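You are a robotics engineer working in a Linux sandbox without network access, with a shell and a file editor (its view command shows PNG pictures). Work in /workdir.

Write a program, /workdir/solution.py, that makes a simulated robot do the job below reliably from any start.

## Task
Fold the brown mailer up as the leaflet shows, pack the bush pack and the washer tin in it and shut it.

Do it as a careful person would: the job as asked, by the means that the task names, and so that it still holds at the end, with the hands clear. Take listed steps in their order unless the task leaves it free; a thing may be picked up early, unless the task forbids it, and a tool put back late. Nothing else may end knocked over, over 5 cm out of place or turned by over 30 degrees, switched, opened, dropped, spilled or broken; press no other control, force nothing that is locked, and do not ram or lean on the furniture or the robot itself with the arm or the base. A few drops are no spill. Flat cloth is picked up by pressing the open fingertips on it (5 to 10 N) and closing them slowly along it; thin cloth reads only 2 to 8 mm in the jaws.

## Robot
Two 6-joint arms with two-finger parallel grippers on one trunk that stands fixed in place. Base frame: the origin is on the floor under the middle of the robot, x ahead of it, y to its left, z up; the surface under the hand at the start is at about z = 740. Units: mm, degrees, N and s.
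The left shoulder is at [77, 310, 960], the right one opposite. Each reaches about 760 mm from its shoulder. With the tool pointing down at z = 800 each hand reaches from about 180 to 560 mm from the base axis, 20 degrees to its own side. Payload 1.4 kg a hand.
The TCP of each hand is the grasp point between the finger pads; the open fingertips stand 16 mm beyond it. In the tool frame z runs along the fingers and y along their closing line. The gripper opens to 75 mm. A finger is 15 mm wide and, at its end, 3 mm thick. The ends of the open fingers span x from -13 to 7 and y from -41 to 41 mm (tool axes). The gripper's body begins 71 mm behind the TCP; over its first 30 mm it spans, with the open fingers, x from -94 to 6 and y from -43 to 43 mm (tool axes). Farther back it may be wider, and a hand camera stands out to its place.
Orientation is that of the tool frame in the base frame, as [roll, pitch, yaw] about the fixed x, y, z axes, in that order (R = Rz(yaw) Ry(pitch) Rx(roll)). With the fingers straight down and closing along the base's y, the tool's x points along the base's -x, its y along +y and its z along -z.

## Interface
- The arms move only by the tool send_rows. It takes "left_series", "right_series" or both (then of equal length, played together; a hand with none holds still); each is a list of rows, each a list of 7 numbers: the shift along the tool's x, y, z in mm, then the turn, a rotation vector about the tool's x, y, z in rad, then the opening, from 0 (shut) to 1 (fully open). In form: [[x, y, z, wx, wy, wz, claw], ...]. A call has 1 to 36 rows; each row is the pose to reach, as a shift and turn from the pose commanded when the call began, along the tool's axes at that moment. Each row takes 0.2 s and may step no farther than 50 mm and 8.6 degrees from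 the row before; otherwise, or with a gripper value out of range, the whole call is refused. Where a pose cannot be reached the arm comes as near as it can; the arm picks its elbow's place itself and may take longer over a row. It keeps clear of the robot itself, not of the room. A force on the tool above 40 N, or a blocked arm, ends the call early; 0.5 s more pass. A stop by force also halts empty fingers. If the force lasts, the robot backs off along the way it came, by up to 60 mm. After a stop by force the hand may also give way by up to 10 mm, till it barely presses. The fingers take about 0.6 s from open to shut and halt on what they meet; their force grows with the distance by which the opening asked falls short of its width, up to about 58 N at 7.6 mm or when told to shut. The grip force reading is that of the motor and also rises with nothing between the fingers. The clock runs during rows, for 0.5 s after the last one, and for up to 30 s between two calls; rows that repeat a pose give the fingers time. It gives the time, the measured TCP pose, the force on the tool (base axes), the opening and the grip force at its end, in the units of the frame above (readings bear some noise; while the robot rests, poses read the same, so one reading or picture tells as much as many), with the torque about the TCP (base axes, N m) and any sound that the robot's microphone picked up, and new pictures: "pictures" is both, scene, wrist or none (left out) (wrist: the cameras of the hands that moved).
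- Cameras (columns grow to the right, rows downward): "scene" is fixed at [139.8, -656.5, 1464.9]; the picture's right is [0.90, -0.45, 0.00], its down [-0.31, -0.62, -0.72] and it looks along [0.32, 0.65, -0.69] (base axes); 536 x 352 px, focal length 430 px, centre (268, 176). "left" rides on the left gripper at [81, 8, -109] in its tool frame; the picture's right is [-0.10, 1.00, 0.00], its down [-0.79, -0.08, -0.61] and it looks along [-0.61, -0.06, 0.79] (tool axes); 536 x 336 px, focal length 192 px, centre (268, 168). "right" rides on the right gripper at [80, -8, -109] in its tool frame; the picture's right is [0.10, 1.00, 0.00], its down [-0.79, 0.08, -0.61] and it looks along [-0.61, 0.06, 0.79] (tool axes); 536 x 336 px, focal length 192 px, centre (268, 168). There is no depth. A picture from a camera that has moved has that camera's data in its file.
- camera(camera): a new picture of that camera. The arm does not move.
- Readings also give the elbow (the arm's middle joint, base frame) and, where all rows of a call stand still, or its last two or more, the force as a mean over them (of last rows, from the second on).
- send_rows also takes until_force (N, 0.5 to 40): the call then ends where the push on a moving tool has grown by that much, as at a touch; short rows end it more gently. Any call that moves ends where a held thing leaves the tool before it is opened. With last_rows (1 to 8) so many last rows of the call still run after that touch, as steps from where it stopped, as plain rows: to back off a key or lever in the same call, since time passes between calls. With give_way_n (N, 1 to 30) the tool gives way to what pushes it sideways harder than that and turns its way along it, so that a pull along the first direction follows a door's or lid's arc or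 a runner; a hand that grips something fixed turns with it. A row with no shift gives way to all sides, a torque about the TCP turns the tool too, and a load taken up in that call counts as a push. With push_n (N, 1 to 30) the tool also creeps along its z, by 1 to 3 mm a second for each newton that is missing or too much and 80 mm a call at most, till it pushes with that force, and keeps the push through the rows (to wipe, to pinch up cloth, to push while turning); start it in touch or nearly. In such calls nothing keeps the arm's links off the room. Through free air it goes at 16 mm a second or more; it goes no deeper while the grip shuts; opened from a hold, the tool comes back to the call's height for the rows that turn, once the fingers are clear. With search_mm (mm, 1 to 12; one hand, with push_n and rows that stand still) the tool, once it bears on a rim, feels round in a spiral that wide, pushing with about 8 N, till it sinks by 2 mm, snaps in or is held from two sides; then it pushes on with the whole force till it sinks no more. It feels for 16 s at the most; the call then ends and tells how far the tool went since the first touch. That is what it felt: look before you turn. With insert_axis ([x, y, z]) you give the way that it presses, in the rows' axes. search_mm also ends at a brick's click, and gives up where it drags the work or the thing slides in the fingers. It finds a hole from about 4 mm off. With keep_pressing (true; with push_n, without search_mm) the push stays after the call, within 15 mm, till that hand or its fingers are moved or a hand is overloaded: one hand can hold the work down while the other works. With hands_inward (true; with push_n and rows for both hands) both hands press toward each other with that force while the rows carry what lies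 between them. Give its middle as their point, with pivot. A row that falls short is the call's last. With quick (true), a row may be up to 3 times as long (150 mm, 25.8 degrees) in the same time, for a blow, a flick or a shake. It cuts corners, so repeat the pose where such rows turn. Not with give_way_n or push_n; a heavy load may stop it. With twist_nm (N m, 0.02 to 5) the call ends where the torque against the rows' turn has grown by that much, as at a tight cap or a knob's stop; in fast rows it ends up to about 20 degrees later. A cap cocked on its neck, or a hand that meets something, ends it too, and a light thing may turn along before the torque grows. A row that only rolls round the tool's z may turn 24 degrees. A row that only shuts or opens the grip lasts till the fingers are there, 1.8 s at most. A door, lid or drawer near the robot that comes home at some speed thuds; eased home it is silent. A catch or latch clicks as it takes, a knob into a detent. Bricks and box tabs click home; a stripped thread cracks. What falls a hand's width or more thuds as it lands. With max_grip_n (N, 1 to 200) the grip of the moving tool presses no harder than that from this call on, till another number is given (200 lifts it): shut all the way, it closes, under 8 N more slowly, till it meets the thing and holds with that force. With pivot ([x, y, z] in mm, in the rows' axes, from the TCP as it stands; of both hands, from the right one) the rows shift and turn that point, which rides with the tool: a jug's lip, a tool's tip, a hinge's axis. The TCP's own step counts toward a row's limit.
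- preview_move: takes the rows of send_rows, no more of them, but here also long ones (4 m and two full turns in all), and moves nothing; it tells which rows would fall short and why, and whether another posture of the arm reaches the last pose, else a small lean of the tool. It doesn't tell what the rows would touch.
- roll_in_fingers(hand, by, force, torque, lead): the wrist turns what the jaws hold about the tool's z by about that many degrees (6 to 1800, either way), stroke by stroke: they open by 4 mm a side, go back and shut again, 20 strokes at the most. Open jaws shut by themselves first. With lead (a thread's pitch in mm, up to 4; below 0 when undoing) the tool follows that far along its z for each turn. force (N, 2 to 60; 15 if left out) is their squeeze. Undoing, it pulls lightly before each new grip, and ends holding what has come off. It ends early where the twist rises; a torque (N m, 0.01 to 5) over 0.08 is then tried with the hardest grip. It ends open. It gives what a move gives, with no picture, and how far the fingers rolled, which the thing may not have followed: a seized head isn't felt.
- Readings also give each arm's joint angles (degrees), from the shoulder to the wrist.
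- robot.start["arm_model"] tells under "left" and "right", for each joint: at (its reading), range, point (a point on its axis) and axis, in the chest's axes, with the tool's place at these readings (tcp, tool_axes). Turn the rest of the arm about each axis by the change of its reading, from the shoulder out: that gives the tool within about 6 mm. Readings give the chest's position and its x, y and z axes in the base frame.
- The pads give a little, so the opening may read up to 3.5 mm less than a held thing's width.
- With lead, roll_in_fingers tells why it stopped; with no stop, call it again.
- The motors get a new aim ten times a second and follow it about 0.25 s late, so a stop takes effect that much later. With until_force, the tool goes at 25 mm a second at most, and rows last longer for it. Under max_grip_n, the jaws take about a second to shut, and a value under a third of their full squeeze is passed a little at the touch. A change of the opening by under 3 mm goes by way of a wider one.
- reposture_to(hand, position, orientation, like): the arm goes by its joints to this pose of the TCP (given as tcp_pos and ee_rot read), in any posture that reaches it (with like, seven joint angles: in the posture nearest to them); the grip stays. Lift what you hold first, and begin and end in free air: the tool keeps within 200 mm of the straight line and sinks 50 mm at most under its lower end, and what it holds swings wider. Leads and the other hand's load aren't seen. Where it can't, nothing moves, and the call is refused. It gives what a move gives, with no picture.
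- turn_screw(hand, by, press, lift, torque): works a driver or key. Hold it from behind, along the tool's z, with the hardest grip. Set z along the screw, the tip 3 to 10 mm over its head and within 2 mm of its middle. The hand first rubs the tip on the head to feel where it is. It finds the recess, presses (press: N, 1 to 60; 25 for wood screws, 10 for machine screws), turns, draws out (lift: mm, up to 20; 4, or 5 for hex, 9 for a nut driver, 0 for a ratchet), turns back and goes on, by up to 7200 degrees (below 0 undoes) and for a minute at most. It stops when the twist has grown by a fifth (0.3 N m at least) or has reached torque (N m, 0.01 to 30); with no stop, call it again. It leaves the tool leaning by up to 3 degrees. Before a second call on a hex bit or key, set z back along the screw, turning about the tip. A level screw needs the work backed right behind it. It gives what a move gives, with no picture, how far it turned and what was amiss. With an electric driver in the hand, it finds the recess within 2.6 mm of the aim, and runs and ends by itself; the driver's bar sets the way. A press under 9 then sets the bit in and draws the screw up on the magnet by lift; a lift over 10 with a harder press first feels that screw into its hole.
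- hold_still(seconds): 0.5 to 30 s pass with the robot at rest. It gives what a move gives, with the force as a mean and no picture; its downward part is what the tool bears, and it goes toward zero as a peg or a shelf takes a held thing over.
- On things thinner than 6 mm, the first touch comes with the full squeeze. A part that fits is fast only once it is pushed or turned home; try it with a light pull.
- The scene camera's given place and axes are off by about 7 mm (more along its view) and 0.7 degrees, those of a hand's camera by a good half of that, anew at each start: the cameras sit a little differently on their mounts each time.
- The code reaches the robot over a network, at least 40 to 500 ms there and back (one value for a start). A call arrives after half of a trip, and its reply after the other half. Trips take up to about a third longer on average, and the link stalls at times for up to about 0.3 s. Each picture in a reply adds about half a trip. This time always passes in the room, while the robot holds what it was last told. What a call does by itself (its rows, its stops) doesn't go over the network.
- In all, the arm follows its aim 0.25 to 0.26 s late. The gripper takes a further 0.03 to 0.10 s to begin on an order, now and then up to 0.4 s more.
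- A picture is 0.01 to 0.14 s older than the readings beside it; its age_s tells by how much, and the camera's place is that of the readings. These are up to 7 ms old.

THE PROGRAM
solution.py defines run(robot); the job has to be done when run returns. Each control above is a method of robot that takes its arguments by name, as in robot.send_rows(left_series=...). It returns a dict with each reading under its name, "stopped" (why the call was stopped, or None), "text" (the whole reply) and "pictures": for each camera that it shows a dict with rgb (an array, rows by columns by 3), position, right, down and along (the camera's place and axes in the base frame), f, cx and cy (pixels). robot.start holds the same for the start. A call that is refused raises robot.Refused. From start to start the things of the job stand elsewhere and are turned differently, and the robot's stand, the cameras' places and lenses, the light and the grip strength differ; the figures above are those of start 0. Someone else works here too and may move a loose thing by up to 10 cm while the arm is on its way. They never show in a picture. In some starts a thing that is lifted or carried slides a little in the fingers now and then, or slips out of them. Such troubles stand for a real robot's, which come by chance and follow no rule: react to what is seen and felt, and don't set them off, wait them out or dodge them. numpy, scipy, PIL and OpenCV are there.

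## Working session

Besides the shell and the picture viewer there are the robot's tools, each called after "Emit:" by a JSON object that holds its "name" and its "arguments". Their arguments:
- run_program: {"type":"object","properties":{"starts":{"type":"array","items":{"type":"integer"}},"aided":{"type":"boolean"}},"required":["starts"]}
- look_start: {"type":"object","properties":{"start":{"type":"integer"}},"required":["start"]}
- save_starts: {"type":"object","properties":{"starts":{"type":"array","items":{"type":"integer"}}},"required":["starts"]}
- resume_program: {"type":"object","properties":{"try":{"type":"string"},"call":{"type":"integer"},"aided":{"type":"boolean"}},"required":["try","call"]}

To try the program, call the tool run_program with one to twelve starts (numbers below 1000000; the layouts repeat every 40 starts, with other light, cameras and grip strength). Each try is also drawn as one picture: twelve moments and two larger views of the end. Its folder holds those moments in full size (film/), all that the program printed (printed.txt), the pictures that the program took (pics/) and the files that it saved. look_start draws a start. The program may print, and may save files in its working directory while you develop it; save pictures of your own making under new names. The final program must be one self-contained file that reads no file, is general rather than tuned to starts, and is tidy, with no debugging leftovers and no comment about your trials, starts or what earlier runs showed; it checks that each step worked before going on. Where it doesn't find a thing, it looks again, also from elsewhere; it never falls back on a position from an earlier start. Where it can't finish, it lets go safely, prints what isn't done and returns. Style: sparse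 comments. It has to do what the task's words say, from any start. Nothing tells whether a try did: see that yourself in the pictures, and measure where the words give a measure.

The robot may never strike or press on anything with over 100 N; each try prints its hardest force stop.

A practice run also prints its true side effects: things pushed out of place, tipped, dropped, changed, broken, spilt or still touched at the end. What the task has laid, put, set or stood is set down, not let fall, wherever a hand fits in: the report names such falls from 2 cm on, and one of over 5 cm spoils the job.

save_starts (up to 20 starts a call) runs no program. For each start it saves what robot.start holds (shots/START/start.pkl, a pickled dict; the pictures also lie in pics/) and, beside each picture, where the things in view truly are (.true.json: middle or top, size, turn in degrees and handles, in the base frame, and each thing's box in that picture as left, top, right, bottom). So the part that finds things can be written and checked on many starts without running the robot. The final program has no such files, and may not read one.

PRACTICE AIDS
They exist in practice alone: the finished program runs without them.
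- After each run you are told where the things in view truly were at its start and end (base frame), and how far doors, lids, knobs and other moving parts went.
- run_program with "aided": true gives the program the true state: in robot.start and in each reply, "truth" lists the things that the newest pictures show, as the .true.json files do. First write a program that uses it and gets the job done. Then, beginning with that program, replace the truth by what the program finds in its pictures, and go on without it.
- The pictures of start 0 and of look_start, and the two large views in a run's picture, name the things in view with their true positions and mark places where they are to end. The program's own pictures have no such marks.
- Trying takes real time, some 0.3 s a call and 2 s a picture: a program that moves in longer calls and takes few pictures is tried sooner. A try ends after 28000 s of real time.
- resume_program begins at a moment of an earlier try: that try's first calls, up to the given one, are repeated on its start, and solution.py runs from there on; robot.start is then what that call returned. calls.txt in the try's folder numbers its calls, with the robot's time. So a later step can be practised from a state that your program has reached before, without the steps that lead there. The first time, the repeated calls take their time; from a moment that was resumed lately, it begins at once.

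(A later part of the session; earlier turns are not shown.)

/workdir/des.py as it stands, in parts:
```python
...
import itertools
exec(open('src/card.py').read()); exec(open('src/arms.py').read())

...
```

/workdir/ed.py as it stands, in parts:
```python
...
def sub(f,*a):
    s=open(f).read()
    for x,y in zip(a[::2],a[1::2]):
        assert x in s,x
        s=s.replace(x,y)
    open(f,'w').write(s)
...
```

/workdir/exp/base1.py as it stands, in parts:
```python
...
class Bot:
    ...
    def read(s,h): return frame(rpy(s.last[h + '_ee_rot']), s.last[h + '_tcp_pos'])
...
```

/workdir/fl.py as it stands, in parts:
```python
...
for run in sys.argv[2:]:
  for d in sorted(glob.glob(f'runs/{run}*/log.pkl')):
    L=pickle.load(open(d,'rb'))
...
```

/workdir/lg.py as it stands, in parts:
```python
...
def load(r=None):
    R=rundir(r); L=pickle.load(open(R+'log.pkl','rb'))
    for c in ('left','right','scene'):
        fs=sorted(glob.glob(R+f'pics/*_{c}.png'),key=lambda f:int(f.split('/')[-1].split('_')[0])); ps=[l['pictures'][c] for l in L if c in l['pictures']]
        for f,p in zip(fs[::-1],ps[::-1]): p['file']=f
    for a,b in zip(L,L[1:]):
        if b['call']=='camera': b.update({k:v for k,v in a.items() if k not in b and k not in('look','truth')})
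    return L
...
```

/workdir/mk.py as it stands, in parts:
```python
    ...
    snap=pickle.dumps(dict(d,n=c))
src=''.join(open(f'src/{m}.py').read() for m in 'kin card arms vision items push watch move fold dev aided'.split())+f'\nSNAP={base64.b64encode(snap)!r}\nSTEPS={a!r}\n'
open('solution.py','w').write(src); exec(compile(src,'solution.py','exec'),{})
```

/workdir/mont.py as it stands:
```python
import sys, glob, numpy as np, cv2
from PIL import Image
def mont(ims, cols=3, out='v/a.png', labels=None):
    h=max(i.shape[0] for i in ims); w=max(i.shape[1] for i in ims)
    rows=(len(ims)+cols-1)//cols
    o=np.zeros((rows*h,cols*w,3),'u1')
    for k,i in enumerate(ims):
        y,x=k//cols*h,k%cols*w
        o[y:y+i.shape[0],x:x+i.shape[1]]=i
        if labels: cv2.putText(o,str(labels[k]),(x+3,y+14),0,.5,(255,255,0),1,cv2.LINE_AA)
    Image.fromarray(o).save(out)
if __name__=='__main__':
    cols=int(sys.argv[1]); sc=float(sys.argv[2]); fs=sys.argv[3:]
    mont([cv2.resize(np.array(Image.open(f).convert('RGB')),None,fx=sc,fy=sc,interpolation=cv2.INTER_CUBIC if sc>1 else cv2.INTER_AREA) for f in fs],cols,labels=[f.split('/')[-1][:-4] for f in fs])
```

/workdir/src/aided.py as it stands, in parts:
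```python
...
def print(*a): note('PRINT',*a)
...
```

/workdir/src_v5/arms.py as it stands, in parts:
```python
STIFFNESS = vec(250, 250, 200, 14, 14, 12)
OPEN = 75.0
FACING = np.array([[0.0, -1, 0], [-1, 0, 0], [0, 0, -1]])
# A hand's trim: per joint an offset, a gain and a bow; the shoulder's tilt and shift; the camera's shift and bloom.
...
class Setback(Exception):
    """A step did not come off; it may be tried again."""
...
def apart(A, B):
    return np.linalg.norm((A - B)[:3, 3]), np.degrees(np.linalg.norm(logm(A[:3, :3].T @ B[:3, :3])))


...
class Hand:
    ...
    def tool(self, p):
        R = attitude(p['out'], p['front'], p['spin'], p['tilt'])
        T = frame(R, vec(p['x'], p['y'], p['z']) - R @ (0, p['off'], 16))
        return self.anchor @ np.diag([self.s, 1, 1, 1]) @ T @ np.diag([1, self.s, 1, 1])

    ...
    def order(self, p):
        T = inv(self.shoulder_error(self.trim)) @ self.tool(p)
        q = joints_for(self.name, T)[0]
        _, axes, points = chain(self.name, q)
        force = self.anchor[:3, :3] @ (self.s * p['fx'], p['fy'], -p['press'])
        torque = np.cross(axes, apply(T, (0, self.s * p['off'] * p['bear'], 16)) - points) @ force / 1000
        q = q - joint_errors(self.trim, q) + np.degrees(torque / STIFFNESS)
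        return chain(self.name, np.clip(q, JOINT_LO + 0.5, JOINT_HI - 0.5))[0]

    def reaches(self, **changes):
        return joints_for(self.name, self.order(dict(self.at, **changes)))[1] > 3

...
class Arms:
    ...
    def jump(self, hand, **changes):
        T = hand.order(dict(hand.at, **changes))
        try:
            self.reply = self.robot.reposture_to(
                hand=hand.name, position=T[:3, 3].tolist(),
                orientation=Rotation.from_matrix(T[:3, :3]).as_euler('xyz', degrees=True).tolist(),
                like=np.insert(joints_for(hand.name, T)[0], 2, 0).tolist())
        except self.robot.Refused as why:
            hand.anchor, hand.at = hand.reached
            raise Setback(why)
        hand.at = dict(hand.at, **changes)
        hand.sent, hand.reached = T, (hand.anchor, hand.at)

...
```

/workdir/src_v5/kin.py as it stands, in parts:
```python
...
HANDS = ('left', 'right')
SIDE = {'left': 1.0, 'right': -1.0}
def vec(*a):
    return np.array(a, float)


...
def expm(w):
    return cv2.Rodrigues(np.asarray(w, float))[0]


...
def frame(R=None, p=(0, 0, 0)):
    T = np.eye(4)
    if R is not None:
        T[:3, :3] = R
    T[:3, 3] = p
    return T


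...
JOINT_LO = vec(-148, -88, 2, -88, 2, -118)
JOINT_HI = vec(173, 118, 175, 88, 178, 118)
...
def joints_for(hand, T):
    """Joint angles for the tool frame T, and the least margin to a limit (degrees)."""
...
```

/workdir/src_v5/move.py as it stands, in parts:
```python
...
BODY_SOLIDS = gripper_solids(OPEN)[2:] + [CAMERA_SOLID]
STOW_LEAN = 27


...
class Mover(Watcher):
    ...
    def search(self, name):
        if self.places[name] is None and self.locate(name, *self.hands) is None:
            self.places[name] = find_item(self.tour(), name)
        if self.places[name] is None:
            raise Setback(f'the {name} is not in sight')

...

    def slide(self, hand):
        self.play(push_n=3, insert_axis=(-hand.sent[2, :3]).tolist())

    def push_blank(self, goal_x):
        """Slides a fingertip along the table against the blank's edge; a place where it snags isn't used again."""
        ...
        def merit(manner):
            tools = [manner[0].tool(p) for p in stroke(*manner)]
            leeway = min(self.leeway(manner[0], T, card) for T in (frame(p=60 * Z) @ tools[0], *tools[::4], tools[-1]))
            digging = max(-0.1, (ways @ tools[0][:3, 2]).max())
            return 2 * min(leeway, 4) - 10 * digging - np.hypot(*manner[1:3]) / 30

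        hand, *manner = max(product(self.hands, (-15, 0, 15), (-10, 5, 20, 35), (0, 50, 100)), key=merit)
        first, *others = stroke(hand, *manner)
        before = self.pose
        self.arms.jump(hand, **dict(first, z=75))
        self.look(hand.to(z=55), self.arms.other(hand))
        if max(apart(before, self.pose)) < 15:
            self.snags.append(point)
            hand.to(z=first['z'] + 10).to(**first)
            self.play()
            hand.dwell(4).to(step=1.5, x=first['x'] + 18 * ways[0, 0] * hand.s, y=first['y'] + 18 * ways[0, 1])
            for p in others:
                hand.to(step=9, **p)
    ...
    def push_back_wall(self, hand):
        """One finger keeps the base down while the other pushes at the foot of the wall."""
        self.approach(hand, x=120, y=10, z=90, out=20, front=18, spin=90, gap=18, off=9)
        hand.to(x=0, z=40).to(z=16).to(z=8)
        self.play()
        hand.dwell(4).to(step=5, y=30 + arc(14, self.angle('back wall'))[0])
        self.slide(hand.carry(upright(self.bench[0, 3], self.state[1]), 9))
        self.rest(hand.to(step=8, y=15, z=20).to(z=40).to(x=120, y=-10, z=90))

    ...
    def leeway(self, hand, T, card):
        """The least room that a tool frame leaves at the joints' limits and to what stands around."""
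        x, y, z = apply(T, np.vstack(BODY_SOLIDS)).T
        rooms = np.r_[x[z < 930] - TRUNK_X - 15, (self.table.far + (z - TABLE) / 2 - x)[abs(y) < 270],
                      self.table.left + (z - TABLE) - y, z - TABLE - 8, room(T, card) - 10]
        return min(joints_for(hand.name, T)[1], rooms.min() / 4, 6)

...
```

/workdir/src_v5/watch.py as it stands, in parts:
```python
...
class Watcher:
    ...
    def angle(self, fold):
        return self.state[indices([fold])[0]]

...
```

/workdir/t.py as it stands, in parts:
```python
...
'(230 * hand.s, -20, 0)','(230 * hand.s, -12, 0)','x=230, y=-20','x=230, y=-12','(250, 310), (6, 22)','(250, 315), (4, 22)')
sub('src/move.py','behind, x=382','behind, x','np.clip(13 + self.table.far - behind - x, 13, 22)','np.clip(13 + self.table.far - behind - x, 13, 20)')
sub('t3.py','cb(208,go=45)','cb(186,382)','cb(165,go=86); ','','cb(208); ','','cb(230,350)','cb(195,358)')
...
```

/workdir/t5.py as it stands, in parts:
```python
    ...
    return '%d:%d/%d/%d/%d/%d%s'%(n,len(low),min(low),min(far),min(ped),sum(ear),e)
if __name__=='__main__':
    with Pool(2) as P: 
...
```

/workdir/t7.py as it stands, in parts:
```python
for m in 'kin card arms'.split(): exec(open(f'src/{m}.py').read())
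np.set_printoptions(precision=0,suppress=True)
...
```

```bash
cd /workdir && python3 - <<'E'
from lg import *
np.set_printoptions(precision=1,suppress=True,linewidth=200)
L=load('78s250')
for l in L:
    if (93<=l['n']<=102 or 215<=l['n']<=220) and l['call']!='camera':
        a=l['args']
        print(l['n'],l['call'],l['time_s'],l['right_tcp_pos'],l['right_ee_rot'],l['right_wrist_force'],l['right_joint angles'],l['right_opening'])
        if 'right_series' in a: print('    ',{k:v for k,v in a.items() if 'series' not in k},len(a['right_series']),np.array(a['right_series'])[[0,1,2,-1] if len(a['right_series'])>2 else [0],:3].round(1).tolist())
        if l['n'] in(99,100): print([x for x in l['text'].split('\n') if not x.startswith(('left_','right_','chest'))])
E
python3 lg.py 3 1 78s250:95 96 104 105; cat src/push.py
```

```text
93 send_rows 130.9 [251.5, -134.5, 806.8] [-178.3, -13.4, -134.5] [-0.7, -0.8, 2.3] [42.8, 30.4, 0.0, 111.9, 51.0, 92.3, -2.6] 0.0
     {} 1 [[-5.0, 0.9, 19.8]]
94 hold_still 132.1 [251.5, -134.5, 806.8] [-178.3, -13.4, -134.5] [-1.0, -0.8, 1.1] [42.8, 30.4, 0.0, 111.9, 51.0, 92.4, -2.6] 0.0
97 send_rows 134.1 [251.3, -133.8, 754.9] [-178.3, -13.4, -134.5] [-0.4, -0.5, 2.1] [42.9, 38.4, 0.0, 113.7, 41.2, 92.3, -2.5] 0.0
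     {} 3 [[-5.0, 0.9, 20.1], [-10.0, 1.9, 40.1], [-12.5, 2.4, 50.0], [-12.5, 2.4, 50.0]]
98 send_rows 142.1 [396.2, -148.2, 751.7] [-177.6, -15.1, -134.8] [-4.2, -3.1, 3.8] [29.0, 58.9, 0.0, 74.3, 60.7, 96.5, -15.7] 0.0
     {'push_n': 3, 'insert_axis': [-0.2306372450337486, 0.03369834655591048, 0.9724561083373586]} 36 [[0.0, -0.0, 0.0], [0.0, -0.0, 0.0], [0.0, -0.0, 0.0], [-96.3, -117.4, -19.4]]
99 send_rows 144.2 [446.2, -134.6, 753.9] [-177.3, -15.9, -135.0] [-8.0, -3.9, 3.6] [27.7, 74.0, 0.0, 43.4, 77.1, 97.2, -16.7] 0.0
     {'push_n': 3, 'insert_axis': [-0.2306372450337486, 0.03369834655591048, 0.9724561083373586]} 7 [[-6.1, -4.2, -1.3], [-12.1, -8.3, -2.6], [-18.1, -12.5, -3.9], [-47.6, -27.7, -10.8]]
['time_s: 144.2', "right joints allow a turn about the tool's z of: [140.0, -100.0]"]
100 send_rows 146.8 [495.9, -115.0, 732.8] [-148.6, -11.4, -139.5] [10.0, 16.7, 0.3] [34.4, 93.8, 0.0, 11.2, 82.6, 122.4, -7.1] 0.0
     {'push_n': 3, 'insert_axis': [-0.22436387716603745, 0.06176277388819031, 0.972546251025965]} 3 [[-3.9, -2.0, -1.0], [-7.8, -4.0, -2.0], [-11.4, -5.9, -3.0], [-11.4, -5.9, -3.0]]
['time_s: 146.8', "right joints allow a turn about the tool's z of: [30.0, -10.0]", 'stops so far: 1, the hardest at 218 N', 'stopped in row 3 (right hand): the force on the tool passed its limit at 218 N (the readings are from after the stop); the commanded pose is now the measured one']
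101 send_rows 148.1 [483.0, -124.5, 724.6] [-158.3, -14.6, -138.3] [-1.0, -1.6, -2.5] [31.9, 95.1, 0.0, 8.7, 86.7, 113.8, -10.4] 12.0
     {'max_grip_n': 200} 8 [[8.3, -0.3, -4.9], [16.6, -0.5, -9.7], [24.9, -0.8, -14.6], [38.2, -27.4, -59.8]]
102 reposture_to 149.9 [354.1, -298.6, 981.4] [165.1, 4.7, 177.8] [-1.5, 0.9, 2.0] [-7.4, 10.8, 0.0, 93.0, 72.9, 74.8, -5.5] 12.0
215 send_rows 287.7 [451.9, -71.6, 756.6] [-179.9, 4.0, -94.7] [-2.4, 0.7, 12.8] [33.5, 56.6, 0.0, 71.9, 48.9, 86.9, -51.7] 74.7
     {} 7 [[1.3, 0.4, 19.2], [2.4, 0.6, 38.4], [2.6, 0.7, 43.0], [0.3, -0.7, 56.4]]
216 send_rows 288.9 [449.7, -73.1, 752.1] [179.8, 4.0, -94.8] [-0.8, 2.1, 29.0] [33.4, 56.8, 0.0, 72.8, 48.2, 86.7, -51.8] 74.7
     {} 2 [[-2.1, -1.1, 7.7]]
217 send_rows 289.8 [451.2, -72.3, 757.4] [-179.8, 3.9, -94.8] [5.4, 4.4, 8.7] [33.5, 56.3, 0.0, 72.3, 48.8, 87.0, -51.7] 72.3
     {'max_grip_n': 16} 5 [[0.0, 0.0, 0.0], [0.0, 0.0, 0.0], [0.0, 0.0, 0.0], [0.0, 0.0, 0.0]]
218 send_rows 290.8 [453.2, -72.9, 759.3] [-179.2, 3.7, -94.6] [4.9, 3.9, 2.4] [33.5, 56.1, 0.0, 72.4, 48.6, 87.6, -51.8] 59.4
     {'max_grip_n': 200} 10 [[-4.8, -3.8, 16.6], [-2.4, -2.6, 8.7], [-0.1, -1.3, 0.7], [-5.1, -3.9, -95.1]]
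219 send_rows 294.5 [336.6, -293.0, 974.1] [164.0, 2.6, 175.7] [2.5, -0.6, 0.2] [-7.6, 8.3, 0.0, 98.0, 72.0, 73.8, -3.5] 75.0
     {} 15 [[5.1, 1.5, -34.8], [10.2, 3.0, -69.7], [15.3, 4.5, -104.5], [214.3, 95.5, -234.2]]
220 reposture_to 295.5 [347.6, -297.5, 977.0] [164.1, 3.0, 177.7] [-4.0, 0.6, -2.2] [-7.8, 11.0, 0.0, 94.1, 73.4, 73.9, -5.7] 75.0


# Where a fingertip may push the right half of the flat blank: x, y and the way in.
PUSH_POINTS = ((0, -109, 90), (30, -118, 90), (60, -118, 90), (90, -117, 90), (134, -78, 180), (134, -55, 135),
               (165, -51, 90), (198, -49, 90), (224, -26, 180), (223, 0, 180), (224, 26, 180), (198, 49, 270),
               (165, 51, 270), (134, 55, 225), (134, 78, 180), (118, 147, 145), (108, 206, 251), (77, 217, 215),
               (72, 245, 180), (0, 282, 270), (34, 282, 270))
SKEWS = (-11, 0, 11)
GYRATION, RUN_UP, EAR_END, PEDESTAL_RADIUS = 133, 22, 134, 85


def blank_strokes(points, centroid):
    """Each push's fingertip place and way, and the blank's turn and shift along it, as complex numbers."""
    half = [(x + 1j * y, np.exp(1j * np.radians(deg + skew))) for x, y, deg in points for skew in SKEWS]
    point, way = np.transpose(half + [(-p.conjugate(), -w.conjugate()) for p, w in half])[..., None]
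    bend = ((point - centroid).conj() * way).imag / GYRATION ** 2 + 1e-7
    pivot = centroid + 1j * way / bend
    turn = np.exp(1j * np.sign(bend) * vec(0, 8, 15, 23, 32, 44, 58, 75, 95, 120, 150, 185, 220) / abs(point - pivot))
    return point - 6 * way, way, turn, pivot * (1 - turn)


class Table:
    """Where there is room on the table."""

    def __init__(self, views, pose, places):
        points = grid(np.arange(200, 850, 4), np.arange(-720, 480, 4))
        slopes = [np.ma.median(np.ma.masked_invalid([np.gradient(view.unrolled(view.light[..., 0], points), axis=axis)
                                                     for view in views]), 0).filled(0) for axis in (0, 1)]
        things = [disc(r) + place[:2] for place in places if place is not None for r in (0, 20, 40, 58)]
        slopes = slopes * (KDTree(np.vstack([footprint(pose)] + things)).query(points[..., :2])[0] > 16)
        rough = ndimage.uniform_filter(np.hypot(*slopes), 3) > 0.03
        patches = ndimage.label(4 * ndimage.distance_transform_edt(~rough) > 50)[0]
        self.bare = points[patches == 1 + np.bincount(patches.ravel())[1:].argmax()][:, :2]

        def stamp(turn):
            end = np.round(40 * way_of(turn)).astype(int)
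            return cv2.line(np.zeros((83, 83)), 41 - end, 41 + end, 1, 2)

        def line(slope, turns):
            return best_match(np.clip(slope, 0, 0.06), points, stamp, turns)

        xs, ys = points[..., 0], points[..., 1]
        _, x, y, turn = line(slopes[0] * (xs > 500) * (abs(ys) < 200), range(-16, 17, 2))
        self.far = x - (y + 60 * np.sign(turn)) * np.tan(np.radians(turn))
        score, x, _, _ = line(abs(slopes[0]) * (xs < self.far - 400) * (abs(ys) < 330), (-2, 0, 2))
        self.near = x if score > 0.015 else self.far - 420
        score, _, y, _ = line(abs(slopes[1]) * (ys < -320) * (xs > self.near), (88, 90, 92))
        self.right = y if score > 0.012 else min(-340, np.vstack([footprint(pose)] + things)[:, 1].min())
        self.bare = self.bare[(self.bare[:, 0] > self.near + 50) & (self.bare[:, 1] > self.right + 50)]
        self.left = np.min(ys[rough & (ys > 320) & (xs > self.near + 30) & (xs < self.far - 90)], initial=480)


def beyond(value, low, high):
    return np.maximum(0, np.maximum(low - value, value - high))


def plan_push(state, goal_x, table, items, snags):
    """Looks a few pushes ahead; gives the first one's point on the blank and its fingertip path."""
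    rim = rim_of(np.r_[0, 0, 0, state[3:]]) - TABLE * Z
    plan_view = cv2.convexHull((rim[:, :2] - rim[:, 2:] * (0, 0.5)).astype(np.float32))
    corners = cv2.approxPolyDP(plan_view, 3, True)[:, 0] @ (1, 1j)
    middle = 1j * (54.5 + rim[:, 1].mean() - RIM[:, 1].mean())
    points = [point for point in PUSH_POINTS if point not in snags and (point[1] < 53 or rim[:, 2].max() < 20)]
    tip, way, stroke_turn, stroke_shift = blank_strokes(points, middle)
    points = 2 * [point for point in points for _ in SKEWS]
    # An ear folds up if it is pushed while the blank is stuck.
    on_ear = vec(*[[x == EAR_END] for x, _, _ in points])
    tips = np.hstack([tip - RUN_UP * way, (stroke_turn * tip + stroke_shift)[:, 1:]])
    card = np.ones((400, 400), np.uint8)
    for outline in OUTLINES:
        cv2.fillPoly(card, [(outline[:, :2] / 2 + 200).astype(np.int32)], 0)
    from_card = 2 * ndimage.distance_transform_edt(card)

    def overhang(centroid, margin):
        return beyond(centroid.real, table.near + margin, 900) + beyond(centroid.imag, table.right + margin, 900)

    def intrusion(place, radius, turn, shift):
        cell = (place - shift) / turn / 2
        return beyond(from_card[tuple(np.clip([cell.imag, cell.real], -200, 199).astype(int) + 200)], radius, 900)

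    def crowding(turn, shift):
        hull = turn[..., None] * corners + shift[..., None]
        cost = beyond(hull.real, 70, table.far - 6).max(-1) + beyond(hull.imag, -900, table.left - 35).max(-1)
        cost += overhang(turn * middle + shift, 80) + 2 * intrusion(0, PEDESTAL_RADIUS + 15, turn, shift)
        return cost + sum(intrusion(item, 42, turn, shift) for item in items)

    def feasible(path):
        fine = beyond(path.real, max(238, table.near + 18), table.far - 40) == 0
        fine &= beyond(path.imag, table.right + 18, table.left - 70) == 0
        for item in items:
            fine &= abs(path - item) > 62
        return np.any([np.logical_and.accumulate(fine & (abs(path - 60 - side * 300j) < 575), -1) for side in (1, -1)], 0)

    turn, shift = np.exp([1j * np.radians(state[2])]), np.array([complex(*state[:2])])
    paths = turn * tips + shift
    spent, first, plans = np.zeros(1), None, []
    for _ in range(5):
        turn, shift = turn[:, None, None], shift[:, None, None]
        fine = feasible(turn * tips + shift)
        # The blank may also follow the finger without turning.
        unturned = turn * (tips - tip) * (tips != tips[:, :1]) + shift
        risk = 5 * overhang(turn * middle + unturned, 40) + intrusion(0, PEDESTAL_RADIUS - 15, turn, unturned)
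        risk += beyond((turn * corners).real.max(-1, keepdims=True) + unturned.real, 0, table.far + 15)
        turn, shift = turn * stroke_turn, turn * stroke_shift + shift
        cramped = np.maximum.accumulate(crowding(turn, shift) + risk, -1)
        spent = spent[:, None, None] + 5 + 2 * (cramped - cramped[..., :1]) + 1e4 * ~fine + abs(tips - tip) / 50
        spent += 4 * on_ear * cramped
        cost = spent + abs(shift + turn * middle - goal_x - abs(middle)) + 200 * abs(np.angle(turn * 1j))
        cost[..., 0] = np.inf
        order = np.argsort(cost, None)[:6000]
        cells = np.c_[shift.real.flat[order], shift.imag.flat[order], 200 * np.angle(turn.flat[order])] // 14
        keep = order[np.sort(np.unique(cells, axis=0, return_index=True)[1])[:150]]
        first = keep if first is None else first[keep // tips.size]
        turn, shift, spent = turn.flat[keep], shift.flat[keep], spent.flat[keep]
        plans.append((cost.min(), first[0]))
    cost, (stroke, end) = min(plans)[0], divmod(min(plans)[1], tips.shape[1])
    if cost > 1e4:
        raise Setback('no edge of the blank is within reach')
    return points[stroke], np.c_[paths[stroke].real, paths[stroke].imag][:end + 1]
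```

View /workdir/v/a.png

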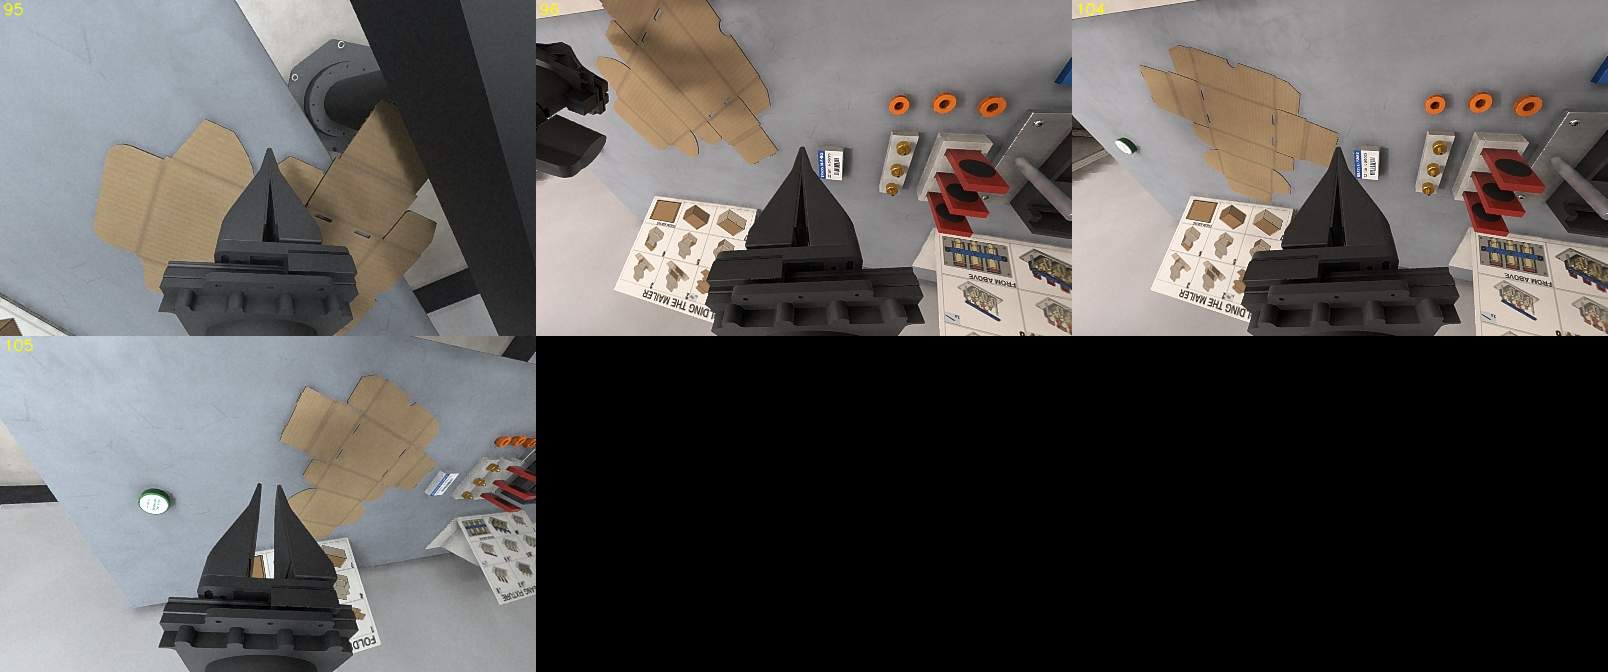

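```bash
cd /workdir && sed -n '/^JOINT_LO/,+3p;/^def chain/,$p' src/kin.py; sed -n 1,26p src/kin.py | grep -v import; cat > reach.py <<'E'
import glob,pickle,re,sys,numpy as np
from collections import defaultdict
D=defaultdict(list)
for f in sorted(sum((glob.glob(f'runs/{r}_start*/out.txt') for r in sys.argv[1:]),[])):
    t=open(f).read()
    if 'get_ready' not in t: continue
    L=pickle.load(open(f[:-7]+'log.pkl','rb'))
    marks=[(int(m.group(2)),m.group(1)) for m in re.finditer(r'== \+?(\w+)\(?\)? @ (\d+)',t)]
    M={}
    for l in L:
        if l['call'] in('camera','start'): continue
        st=[k for n,k in marks if n<l['n']][-1]+('/push' if 'push_n' in l['args'] else '')
        for h in('left','right'):
            M[st]=min(M.get(st,(999,)),(l[h+'_joint angles'][3],f.split('/')[1].replace('_start','s'),l['n']))
    for k,v in M.items(): D[k].append(v)
for k,v in D.items(): v.sort(); print(k,len(v),'median',v[len(v)//2][0],v[:5])
E
python3 reach.py 06[6-9] 078
```

```text
JOINT_LO = vec(-148, -88, 2, -88, 2, -118)
JOINT_HI = vec(173, 118, 175, 88, 178, 118)
JOINT_ZERO = vec(0, 0, 90, 90, 90, 0)
JOINT_AT = vec((60, 0, 960), (80, 0, 960), (80, 0, 1224), (325, 0, 1284), (325, 0, 1210), (325, 0, 1210))
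def chain(hand, q):
    """Tool frame, joint axes and joint points for the joint angles q."""
    s = SIDE[hand]
    T, axes, points = frame(p=(0, 300 * s, 0)), [], []
    for p, a, d in zip(JOINT_AT, (-s * Z, Y, Y, Y, s * X, s * Z), q - JOINT_ZERO):
        axes.append(T[:3, :3] @ a)
        points.append(apply(T, p))
        T = T @ about(p, a, d)
    return T @ frame(DOWN, TCP_AT), np.array(axes), np.array(points)


def joints_for(hand, T):
    """Joint angles for the tool frame T, and the least margin to a limit (degrees)."""
    s = SIDE[hand]
    x, z = T[:3, 0], T[:3, 2]
    w = T[:3, 3] - 166.3 * z - 44 * x - vec(60, 300 * s, 960)
    yaw = np.arctan2(w[1], w[0])
    out, across = vec(np.cos(yaw), np.sin(yaw), 0), vec(-np.sin(yaw), np.cos(yaw), 0)
    pitch = np.arctan2(-z @ out, -z[2])
    side = np.arcsin(np.clip(z @ across, -1, 1))
    r, h = w @ out - 20 + 74 * np.sin(pitch), w[2] + 74 * np.cos(pitch)
    d, fore = np.hypot(r, h), np.hypot(245, 60)
    over = max(0.0, d - 264 - fore + 0.01)
    d -= over
    q2 = np.arctan2(r, h) - np.arccos(np.clip((264 ** 2 + d * d - fore ** 2) / (2 * 264 * d), -1, 1))
    q3 = np.arccos(np.clip((d * d - 264 ** 2 - fore ** 2) / (2 * 264 * fore), -1, 1)) + np.arctan2(60, 245)
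    x0 = expm(across * pitch) @ -out
    roll = np.arctan2(np.cross(x0, x) @ z, x0 @ x)
    q = np.degrees([-s * yaw, q2, q3, pitch + np.pi - q2 - q3, np.pi / 2 + s * side, -s * roll])
    return q, min((q - JOINT_LO).min(), (JOINT_HI - q).min(), (q[2] - 24) / 2) - over


X, Y, Z = np.eye(3)
DOWN = np.diag([-1.0, 1.0, -1.0])
HANDS = ('left', 'right')
SIDE = {'left': 1.0, 'right': -1.0}


def vec(*a):
    return np.array(a, float)


def unit(v):
    return np.asarray(v, float) / np.linalg.norm(v)


def expm(w):
    return cv2.Rodrigues(np.asarray(w, float))[0]
get_ready 28 median 39.6 [(8.7, '078s250', 101), (25.8, '068s163', 71), (26.2, '066s79', 59), (27.9, '066s63', 72), (29.1, '066s71', 112)]
get_ready/push 28 median 44.9 [(11.2, '078s250', 100), (24.5, '066s71', 164), (25.4, '066s144', 112), (28.4, '066s63', 71), (28.8, '068s171', 70)]
raise_walls 28 median 64.3 [(53.2, '066s69', 238), (54.4, '066s79', 211), (57.1, '066s71', 323), (58.5, '066s73', 220), (59.1, '066s49', 245)]
turn_ears_in 27 median 81.2 [(69.9, '066s73', 294), (70.9, '066s79', 295), (71.7, '066s71', 372), (73.1, '078s256', 362), (73.8, '066s86', 318)]
lock_sides 27 median 84.4 [(75.2, '066s86', 392), (76.4, '066s73', 380), (76.5, '066s79', 383), (78.9, '078s256', 448), (80.3, '078s246', 434)]
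pack 26 median 73.2 [(36.0, '066s69', 433), (36.8, '066s55', 362), (36.8, '066s79', 419), (37.6, '068s167', 352), (38.0, '066s49', 397)]
prepare_lid 26 median 70.7 [(52.4, '066s79', 475), (58.6, '078s246', 515), (59.3, '066s73', 479), (61.7, '066s144', 498), (62.6, '068s171', 457)]
shut_lid 22 median 67.9 [(55.6, '066s73', 521), (58.7, '068s162', 524), (65.3, '066s49', 522), (65.6, '068s160', 477), (66.2, '068s176', 575)]
raise_walls/push 8 median 94.5 [(94.0, '066s73', 249), (94.1, '078s250', 316), (94.4, '066s121', 252), (94.5, '078s246', 215), (94.5, '078s256', 314)]
walls 3 median 94.5 [(94.0, '078s250', 651), (94.5, '078s256', 611), (94.7, '078s246', 594)]
square_box 3 median 84.1 [(80.5, '078s250', 639), (84.1, '078s256', 633), (86.8, '078s246', 609)]
```

```bash
cd /workdir && python3 - <<'E'
from lg import *
L=load('78s276')
for l in L:
    if 493<=l['n']<=517:
        if l['call']!='camera': print(l['n'],l['call'],l['time_s'],l['left_tcp_pos'],l['left_wrist_force'],l['left_opening'],l['left_grip_force'],len(l['args'].get('left_series',[])))
        else: print(l['n'],list(l['pictures']),[(t['name'],t['centre'],t['yaw'],t['tilt']) for t in l['truth'] if t['name'] in('bush pack','washer tin','brown mailer')])
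E
python3 lg.py 3 1 78s276:493 498 473 505 506 516
```

```text
493 ['left'] [('brown mailer', [385.0, 2.0, 741.0], -84.0, 0), ('bush pack', [486.0, 212.0, 750.0], -170.0, 0), ('washer tin', [387.0, -27.0, 752.0], 36.0, 0)]
494 send_rows 889.5 [483.1, 208.7, 763.4] [0.3, -0.8, 1.7] 75.0 0.0 5
495 send_rows 892.4 [483.0, 208.7, 762.9] [0.7, 0.4, 2.7] 49.8 26.1 6
496 send_rows 894.2 [347.6, 231.0, 791.8] [3.2, -0.4, -3.5] 49.8 26.1 6
497 hold_still 895.4 [347.3, 231.1, 791.7] [3.3, 0.2, -3.7] 49.8 26.1 0
498 ['right'] [('brown mailer', [385.0, 2.0, 741.0], -84.0, 0), ('bush pack', [351.0, 233.0, 778.0], -175.0, 1), ('washer tin', [387.0, -27.0, 752.0], 36.0, 0)]
499 send_rows 899.7 [385.5, 29.6, 780.3] [-3.3, 1.6, 30.3] 49.8 31.7 17
500 send_rows 903.8 [350.9, 25.0, 866.3] [1.8, -2.8, -2.0] 60.9 0.1 10
501 send_rows 906.5 [318.2, 305.8, 973.7] [-4.0, -0.9, -1.0] 74.8 0.0 10
502 reposture_to 907.4 [331.2, 307.6, 973.9] [-4.5, -0.1, -1.5] 74.8 0.1 0
503 send_rows 910.9 [323.9, 149.0, 895.7] [3.2, -1.3, 0.4] 74.8 0.0 13
504 hold_still 912.0 [324.0, 149.2, 895.6] [-0.4, 0.5, -0.8] 74.8 0.2 0
505 ['left'] [('brown mailer', [407.0, -8.0, 741.0], -97.0, 0), ('bush pack', [399.0, 33.0, 753.0], 173.0, 0), ('washer tin', [403.0, -36.0, 752.0], 23.0, 0)]
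506 ['right'] [('brown mailer', [407.0, -8.0, 741.0], -97.0, 0), ('bush pack', [399.0, 33.0, 753.0], 173.0, 0), ('washer tin', [403.0, -36.0, 752.0], 23.0, 0)]
507 send_rows 914.8 [324.5, 156.7, 991.4] [-1.5, 0.3, -1.7] 74.8 0.2 8
508 send_rows 918.1 [318.1, 305.7, 974.6] [-0.7, -0.2, -0.9] 74.8 0.0 13
509 reposture_to 919.0 [331.2, 307.6, 974.0] [-3.6, -0.5, -1.9] 74.8 0.0 0
510 send_rows 922.5 [376.6, 144.2, 897.1] [-0.3, -0.2, -0.3] 74.8 0.2 14
511 hold_still 923.6 [376.4, 144.0, 896.6] [2.7, -2.4, 1.0] 74.8 0.1 0
512 ['left'] [('brown mailer', [407.0, -8.0, 741.0], -97.0, 0), ('bush pack', [399.0, 33.0, 753.0], 173.0, 0), ('washer tin', [403.0, -36.0, 752.0], 23.0, 0)]
513 ['right'] [('brown mailer', [407.0, -8.0, 741.0], -97.0, 0), ('bush pack', [399.0, 33.0, 753.0], 173.0, 0), ('washer tin', [403.0, -36.0, 752.0], 23.0, 0)]
514 send_rows 925.8 [384.0, 0.5, 899.5] [-5.0, 4.0, -1.7] 74.8 0.1 5
515 hold_still 926.9 [384.7, -0.1, 899.7] [-2.9, 3.5, -0.4] 74.8 0.0 0
516 ['left'] [('brown mailer', [407.0, -8.0, 741.0], -97.0, 0), ('bush pack', [399.0, 33.0, 753.0], 173.0, 0), ('washer tin', [403.0, -36.0, 752.0], 23.0, 0)]
517 send_rows 931.4 [403.5, 299.2, 974.1] [-6.7, -0.3, -1.6] 74.8 0.1 18
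```

View /workdir/v/a.png

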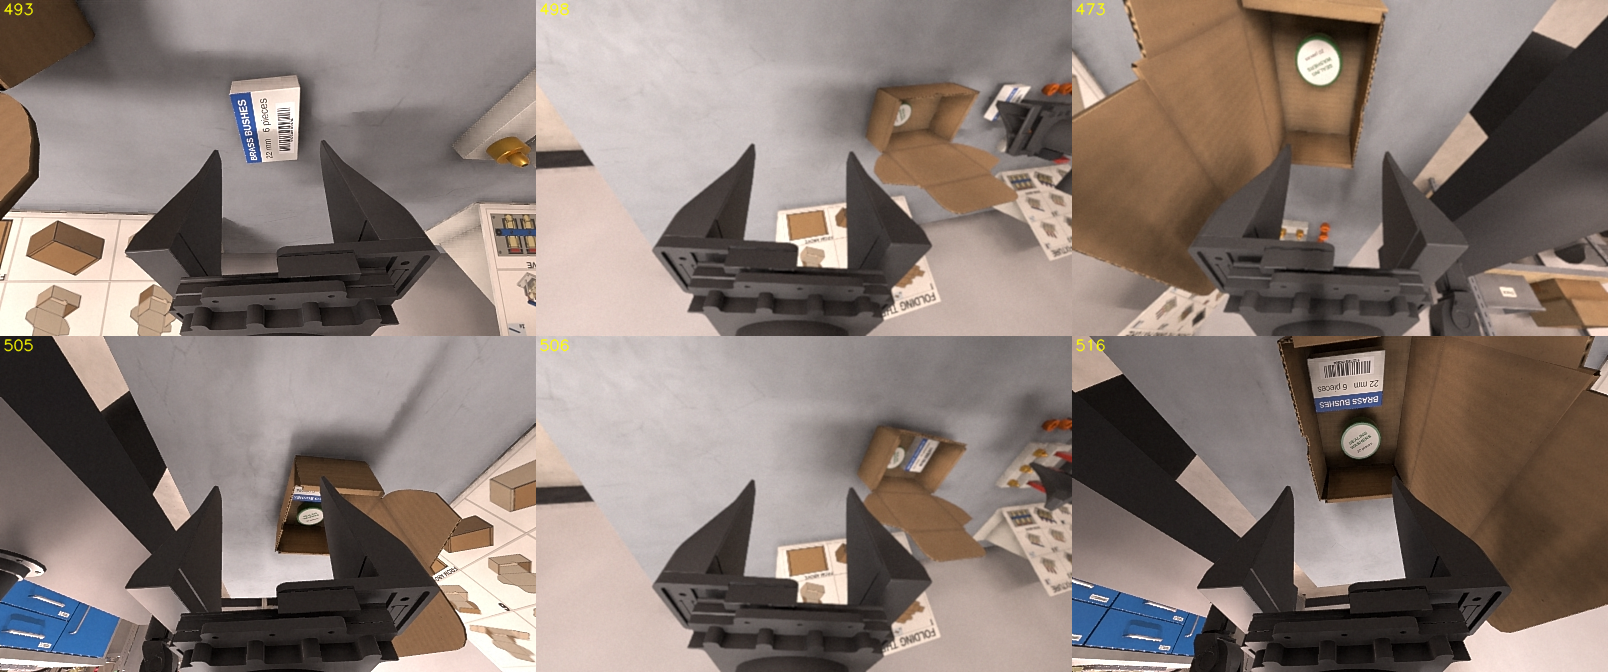

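```bash
cd /workdir && cat > chk.py <<'E'
import glob,pickle,re,sys
g={};exec(''.join(open(f'src/{m}.py').read() for m in 'kin card arms vision items push watch move fold'.split()),g);globals().update(g)
np.set_printoptions(precision=1,suppress=True,linewidth=200)
def pose(p,r): return frame(Rotation.from_euler('xyz',r,degrees=True).as_matrix(),p)
def slack(h,T):
    s=SIDE[h];x,z=T[:3,0],T[:3,2];w=T[:3,3]-166.3*z-44*x-vec(60,300*s,960);yaw=np.arctan2(w[1],w[0]);out=vec(np.cos(yaw),np.sin(yaw),0)
    pitch=np.arctan2(-z@out,-z[2]);return 264+np.hypot(245,60)-np.hypot(w@out-20+74*np.sin(pitch),w[2]+74*np.cos(pitch))
res=[]
for f in sorted(sum((glob.glob(f'runs/{r}_start*/out.txt') for r in sys.argv[1:]),[])):
    if 'get_ready' not in open(f).read(): continue
    L=pickle.load(open(f[:-7]+'log.pkl','rb')); sent={}; tag=f.split('/')[1].replace('_start','s')
    for l in L:
        a=l['args']
        if l['call']=='reposture_to': sent[a['hand']]=pose(a['position'],a['orientation'])
        if l['call']=='send_rows':
            for h in HANDS:
                if h+'_series' in a:
                    Ts=[sent[h]@frame(expm(r[3:6]),r[:3]) for r in a[h+'_series']]; R=pose(l[h+'_tcp_pos'],l[h+'_ee_rot'])
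                    qs=np.array([joints_for(h,T)[0] for T in Ts])
                    res.append((round(min(slack(h,T) for T in Ts),1),tag,l['n'],h[0],'push' if 'push_n' in a else '',round(slack(h,R),1),(R-Ts[-1])[:3,3].round().tolist(),round(apart(R,Ts[-1])[1],1),round(min((qs-JOINT_LO).min(),(JOINT_HI-qs).min()),1)))
                    sent[h]=R if l['stopped'] else Ts[-1]
print('slack of order, run, call, hand, kind, slack of reading, reading-order, angle, joint margin')
for r in sorted(res)[:14]: print(*r)
print()
for r in sorted(res,key=lambda r:r[-1])[:6]: print(*r)
print()
for r in sorted([r for r in res if r[4]],key=lambda r:r[-1])[:6]: print(*r)
print()
for r in res:
    if r[1]=='078s250' and 97<=r[2]<=101: print(*r)
E
python3 chk.py 06[6-9] 078; python3 - <<'E'
import glob,pickle,re,numpy as np
from scipy.spatial.transform import Rotation
o=[]
for f in sorted(glob.glob('runs/06[6-9]_start*/out.txt')+glob.glob('runs/078*/out.txt')):
    t=open(f).read(); m=re.search(r'== pack\(\) @ (\d+)',t); e=re.search(r'== prepare_lid\(\) @ (\d+)',t)
    if not(m and e): continue
    for l in pickle.load(open(f[:-7]+'log.pkl','rb')):
        if int(m.group(1))<l['n']<int(e.group(1)) and l['call']=='send_rows':
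            for h in('left','right'):
                if 44<l[h+'_opening']<56 and abs(l[h+'_tcp_pos'][1])<70:
                    z=Rotation.from_euler('xyz',l[h+'_ee_rot'],degrees=True).as_matrix()[:,2]
                    o.append('%s%s:%d/%dN'%(f.split('/')[1].split('start')[1],h[0],np.degrees(np.arccos(-z[2])),l[h+'_wrist_force'][2]))
print(*o)
E
```

```text
slack of order, run, call, hand, kind, slack of reading, reading-order, angle, joint margin
0.0 066s69 498 l  146.6 [-0.0, 1.0, 0.0] 0.2 0.5
0.0 066s71 164 r push 2.2 [-3.0, -5.0, -3.0] 1.2 12.5
0.0 066s79 59 l  3.0 [1.0, 1.0, -8.0] 0.6 12.5
0.0 068s163 71 l  3.3 [0.0, 2.0, -8.0] 0.6 12.7
0.1 066s63 72 r  3.8 [1.0, -1.0, -5.0] 0.9 8.5
0.2 068s168 58 r  5.5 [-3.0, -1.0, -14.0] 0.5 14.7
1.0 068s172 58 r  5.1 [1.0, -0.0, -13.0] 0.7 18.9
2.2 066s144 112 r push 2.6 [-16.0, -4.0, 5.0] 3.8 12.8
2.5 066s71 165 r  4.8 [-0.0, -1.0, -7.0] 0.3 22.1
2.7 078s250 100 r push 0.1 [24.0, 11.0, -24.0] 27.2 4.2
2.9 068s171 70 r push 4.4 [-10.0, -8.0, -4.0] 3.1 12.9
3.1 078s250 101 r  0.4 [11.0, 0.0, -80.0] 17.4 0.5
3.6 066s63 71 r push 4.2 [1.0, -17.0, -1.0] 4.7 23.0
4.0 066s71 112 l  4.5 [1.0, -2.0, -10.0] 0.4 21.9

41.2 066s144 275 r  63.7 [-1.0, -0.0, -0.0] 0.6 0.5
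324.6 066s144 546 r  325.1 [-0.0, -0.0, 0.0] 0.1 0.5
44.5 066s49 246 r  45.8 [0.0, 1.0, -4.0] 1.1 0.5
54.9 066s49 247 r  88.6 [5.0, -2.0, -9.0] 1.7 0.5
40.7 066s55 221 r  65.4 [-2.0, -1.0, 0.0] 0.5 0.5
40.4 066s63 233 r  42.9 [6.0, 4.0, -10.0] 3.0 0.5

2.7 078s250 100 r push 0.1 [24.0, 11.0, -24.0] 27.2 4.2
7.2 078s246 111 l push 6.2 [-11.0, 7.0, 4.0] 3.5 9.2
242.2 068s176 82 r push 321.3 [12.0, -3.0, 2.0] 3.3 11.0
0.0 066s71 164 r push 2.2 [-3.0, -5.0, -3.0] 1.2 12.5
15.5 078s250 99 r push 17.3 [-13.0, -5.0, -2.0] 3.1 12.5
2.2 066s144 112 r push 2.6 [-16.0, -4.0, 5.0] 3.8 12.8

181.2 078s250 97 r  184.4 [-1.0, 1.0, 1.0] 0.3 41.3
69.5 078s250 98 r push 70.3 [-9.0, -3.0, -3.0] 2.3 28.6
15.5 078s250 99 r push 17.3 [-13.0, -5.0, -2.0] 3.1 12.5
2.7 078s250 100 r push 0.1 [24.0, 11.0, -24.0] 27.2 4.2
3.1 078s250 101 r  0.4 [11.0, 0.0, -80.0] 17.4 0.5
106r:30/1N 106l:24/3N 121r:27/2N 121l:28/4N 144r:27/3N 144l:26/0N 49r:28/1N 49l:24/0N 55r:28/0N 55l:27/0N 63r:30/1N 63l:25/0N 69r:28/1N 69l:27/3N 73r:23/1N 73l:27/5N 79r:25/0N 79l:27/1N 86r:25/1N 86l:25/3N 54r:27/1N 54l:24/0N 160r:28/1N 160l:23/5N 162r:25/2N 162l:27/4N 163r:26/2N 163l:25/0N 164r:26/1N 164l:29/0N 165r:29/2N 165l:28/0N 167r:28/0N 167l:28/11N 168r:28/0N 168l:22/5N 170r:29/0N 170l:26/3N 171r:26/1N 171l:25/0N 172r:28/0N 172l:26/1N 173r:23/2N 173l:22/0N 176r:31/1N 176l:25/2N 246r:25/1N 246l:25/10N 250r:29/0N 250l:26/0N 256r:31/0N 256l:25/1N 276r:27/1N 276l:13/30N
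```

```bash
cd /workdir && python3 - <<'E'
from ed import *
sub('src/kin.py','def joints_for(hand, T):','def joints_for(hand, T, spare=0.01):',
 '"""Joint angles for the tool frame T, and the least margin to a limit (degrees)."""','"""Joint angles for the tool frame T, with spare mm of reach left, and the least margin to a limit (degrees)."""',
 'd - 264 - fore + 0.01','d - 264 - fore + spare')
sub('src/arms.py','''        q = joints_for(self.name, T)[0]
        _, axes''','''        q = joints_for(self.name, T, SPARE_REACH)[0]
        _, axes''','OPEN = 75.0\n','OPEN, SPARE_REACH = 75.0, 8.0\n',
 '''        return joints_for(self.name, self.order(dict(self.at, **changes)))[1] > 3''',
 '''        return joints_for(self.name, self.order(dict(self.at, **changes)))[1] > 3''')
sub('src/move.py','STOW_LEAN = 27\n','STOW_LEAN, BENT_ELBOW = 27, 42\n',
'''    def slide(self, hand):
''','''    def slide(self, hand):
        if min(joints_for(hand.name, T)[0][2] for T, _ in hand.rows) < BENT_ELBOW:
            raise Setback('the arm would be too stretched for a steady push')
''',
'''            digging = max(-0.1, (ways @ tools[0][:3, 2]).max())
            return 2 * min(leeway, 4) - 10 * digging - np.hypot(*manner[1:3]) / 30
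''','''            elbow = min(joints_for(manner[0].name, T)[0][2] for T in (*tools, frame(p=22 * ways[-1]) @ tools[-1]))
            digging = max(-0.1, (ways @ tools[0][:3, 2]).max())
            return 2 * min(leeway, 4) + min(elbow - BENT_ELBOW - 4, 0) - 10 * digging - np.hypot(*manner[1:3]) / 30
''')
E
cat > pushtest.py <<'E'
import glob,pickle,re,sys,types
from multiprocessing import Pool
def env(d):
    g={};exec(''.join(open(f'{d}/{m}.py').read() for m in 'kin card arms vision items push watch move fold'.split()).replace('        before = self.pose\n        self.arms.jump(hand, **dict(first, z=75))','        return locals()\n        self.arms.jump(hand, **dict(first, z=75))'),g);return g
N,O=env('src'),env('src_v5');np=N['np']
def one(f):
    out=[];S=pickle.load(open(f+'/snaps.pkl','rb'));L=pickle.load(open(f+'/log.pkl','rb'))
    ns=sorted({max(n for n in S if n<l['n']) for l in L if 'push_n' in l['args']})
    for n in ns:
        d=pickle.loads(S[n]);row=[]
        for g in(O,N):
            j=g['Job'](types.SimpleNamespace(start={}));vars(j).update(d['me']);j.snags=[]
            for h,v in zip(j.hands,d['hands']):vars(h).update(v)
            if len(j.state)!=3+len(g['FOLDS']) or j.angle('back wall')>30: break
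            v=j.push_blank(j.bench[0,3]);h=v['hand'];ps=[v['first'],*v['others']];w=v['ways'][-1]
            over=dict(ps[-1],x=ps[-1]['x']+17*w[0]*h.s,y=ps[-1]['y']+17*w[1])
            el=[g['joints_for'](h.name,h.order(p))[0][2] for p in ps+[over]]
            T=[h.tool(p) for p in ps]
            row+=[min(el[:-1]),min(el),(v['ways']@T[0][:3,2]).max(),min(j.leeway(h,t,v['card']) for t in T),min(g['joints_for'](h.name,h.order(p))[1] for p in ps+[over])]
        else: out.append((f.split('/')[1],n,*np.round(row,2)))
    return out
if __name__=='__main__':
    fs=[f[:-8] for f in sorted(glob.glob('runs/06[6-9]_start*/out.txt')+glob.glob('runs/07[2-8]*/out.txt')) if 'get_ready' in open(f).read()]
    R=sum(Pool().map(one,fs),[]);A=np.array([r[2:] for r in R]);print(len(R))
    print('old: elbow, with overshoot, digging, leeway, margin | new');print(np.percentile(A,[0,5,25,50,75,95,100],axis=0).round(2))
    for r in sorted(R,key=lambda r:r[8])[:8]+sorted(R,key=lambda r:r[4]-r[9])[:8]+sorted(R,key=lambda r:r[10])[:4]:print(*r)
E
OMP_NUM_THREADS=1 OPENBLAS_NUM_THREADS=1 python3 pushtest.py
```

```text
131
old: elbow, with overshoot, digging, leeway, margin | new
[[ 3.4210e+01  1.4770e+01 -3.4000e-01  3.2500e+00 -4.6100e+00  4.5670e+01
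   3.1390e+01 -4.1000e-01  3.2500e+00  3.7000e+00]
 [ 4.1460e+01  2.5020e+01 -3.0000e-01  4.6600e+00  5.1000e-01  4.8500e+01
   4.5190e+01 -3.1000e-01  4.9600e+00  1.0590e+01]
 [ 5.0420e+01  4.7060e+01 -2.5000e-01  6.0000e+00  1.1300e+01  5.7200e+01
   5.2820e+01 -2.5000e-01  6.0000e+00  1.4250e+01]
 [ 6.3370e+01  6.1410e+01 -1.7000e-01  6.0000e+00  1.8470e+01  6.8560e+01
   6.4920e+01 -1.7000e-01  6.0000e+00  1.9750e+01]
 [ 9.8500e+01  9.4990e+01 -1.1000e-01  6.0000e+00  3.4720e+01  9.8500e+01
   9.4990e+01 -1.1000e-01  6.0000e+00  3.4720e+01]
 [ 1.2501e+02  1.2424e+02 -2.0000e-02  6.0000e+00  4.3360e+01  1.2501e+02
   1.2424e+02  3.0000e-02  6.0000e+00  4.3360e+01]
 [ 1.3509e+02  1.3235e+02  3.4000e-01  6.0000e+00  4.7800e+01  1.3509e+02
   1.3235e+02  4.2000e-01  6.0000e+00  4.7800e+01]]
066_start63 76 45.67 29.06 -0.24 6.0 2.53 45.67 31.39 -0.24 6.0 3.7
068_start164 77 46.44 34.39 -0.27 6.0 5.19 46.44 34.39 -0.27 6.0 5.19
068_start164 90 50.55 36.35 -0.26 6.0 6.17 50.55 36.35 -0.26 6.0 6.17
066_start144 90 50.28 36.68 -0.25 6.0 6.34 50.28 36.68 -0.25 6.0 6.34
066_start71 130 49.49 37.71 -0.28 6.0 6.85 49.49 37.71 -0.28 6.0 6.85
068_start170 77 53.15 40.59 -0.25 4.54 8.3 53.15 40.59 -0.25 4.54 8.3
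075_start231 127 56.16 44.63 -0.24 6.0 10.31 56.16 44.63 -0.24 6.0 10.31
068_start160 49 45.88 42.31 -0.09 6.0 9.16 49.82 45.75 -0.09 6.0 10.87
066_start86 90 54.54 44.96 -0.04 6.0 10.48 71.66 65.49 0.2 6.0 20.74
068_start176 62 50.3 38.91 -0.27 6.0 7.46 67.9 61.04 -0.03 6.0 18.52
066_start86 63 43.69 43.69 -0.02 6.0 9.85 64.9 64.9 0.22 6.0 20.45
066_start63 49 42.61 42.61 -0.17 6.0 9.31 63.1 63.1 -0.03 6.0 19.55
066_start69 77 44.32 26.33 -0.26 6.0 1.17 78.6 71.7 -0.14 6.0 23.85
066_start79 49 34.21 34.21 0.34 3.31 5.1 56.42 56.42 0.42 6.0 16.21
066_start144 49 42.14 22.18 -0.21 6.0 -0.91 79.38 73.33 -0.15 4.99 24.66
068_start163 49 46.15 46.15 -0.25 6.0 11.08 63.49 63.49 -0.2 6.0 19.75
066_start86 49 135.09 131.5 -0.08 3.25 18.89 135.09 131.5 -0.08 3.25 18.89
078_start246 50 130.0 126.39 -0.08 4.35 25.9 130.0 126.39 -0.08 4.35 25.9
078_start256 114 114.52 114.52 -0.18 4.36 36.55 114.52 114.52 -0.18 4.36 36.55
068_start170 77 53.15 40.59 -0.25 4.54 8.3 53.15 40.59 -0.25 4.54 8.3
```

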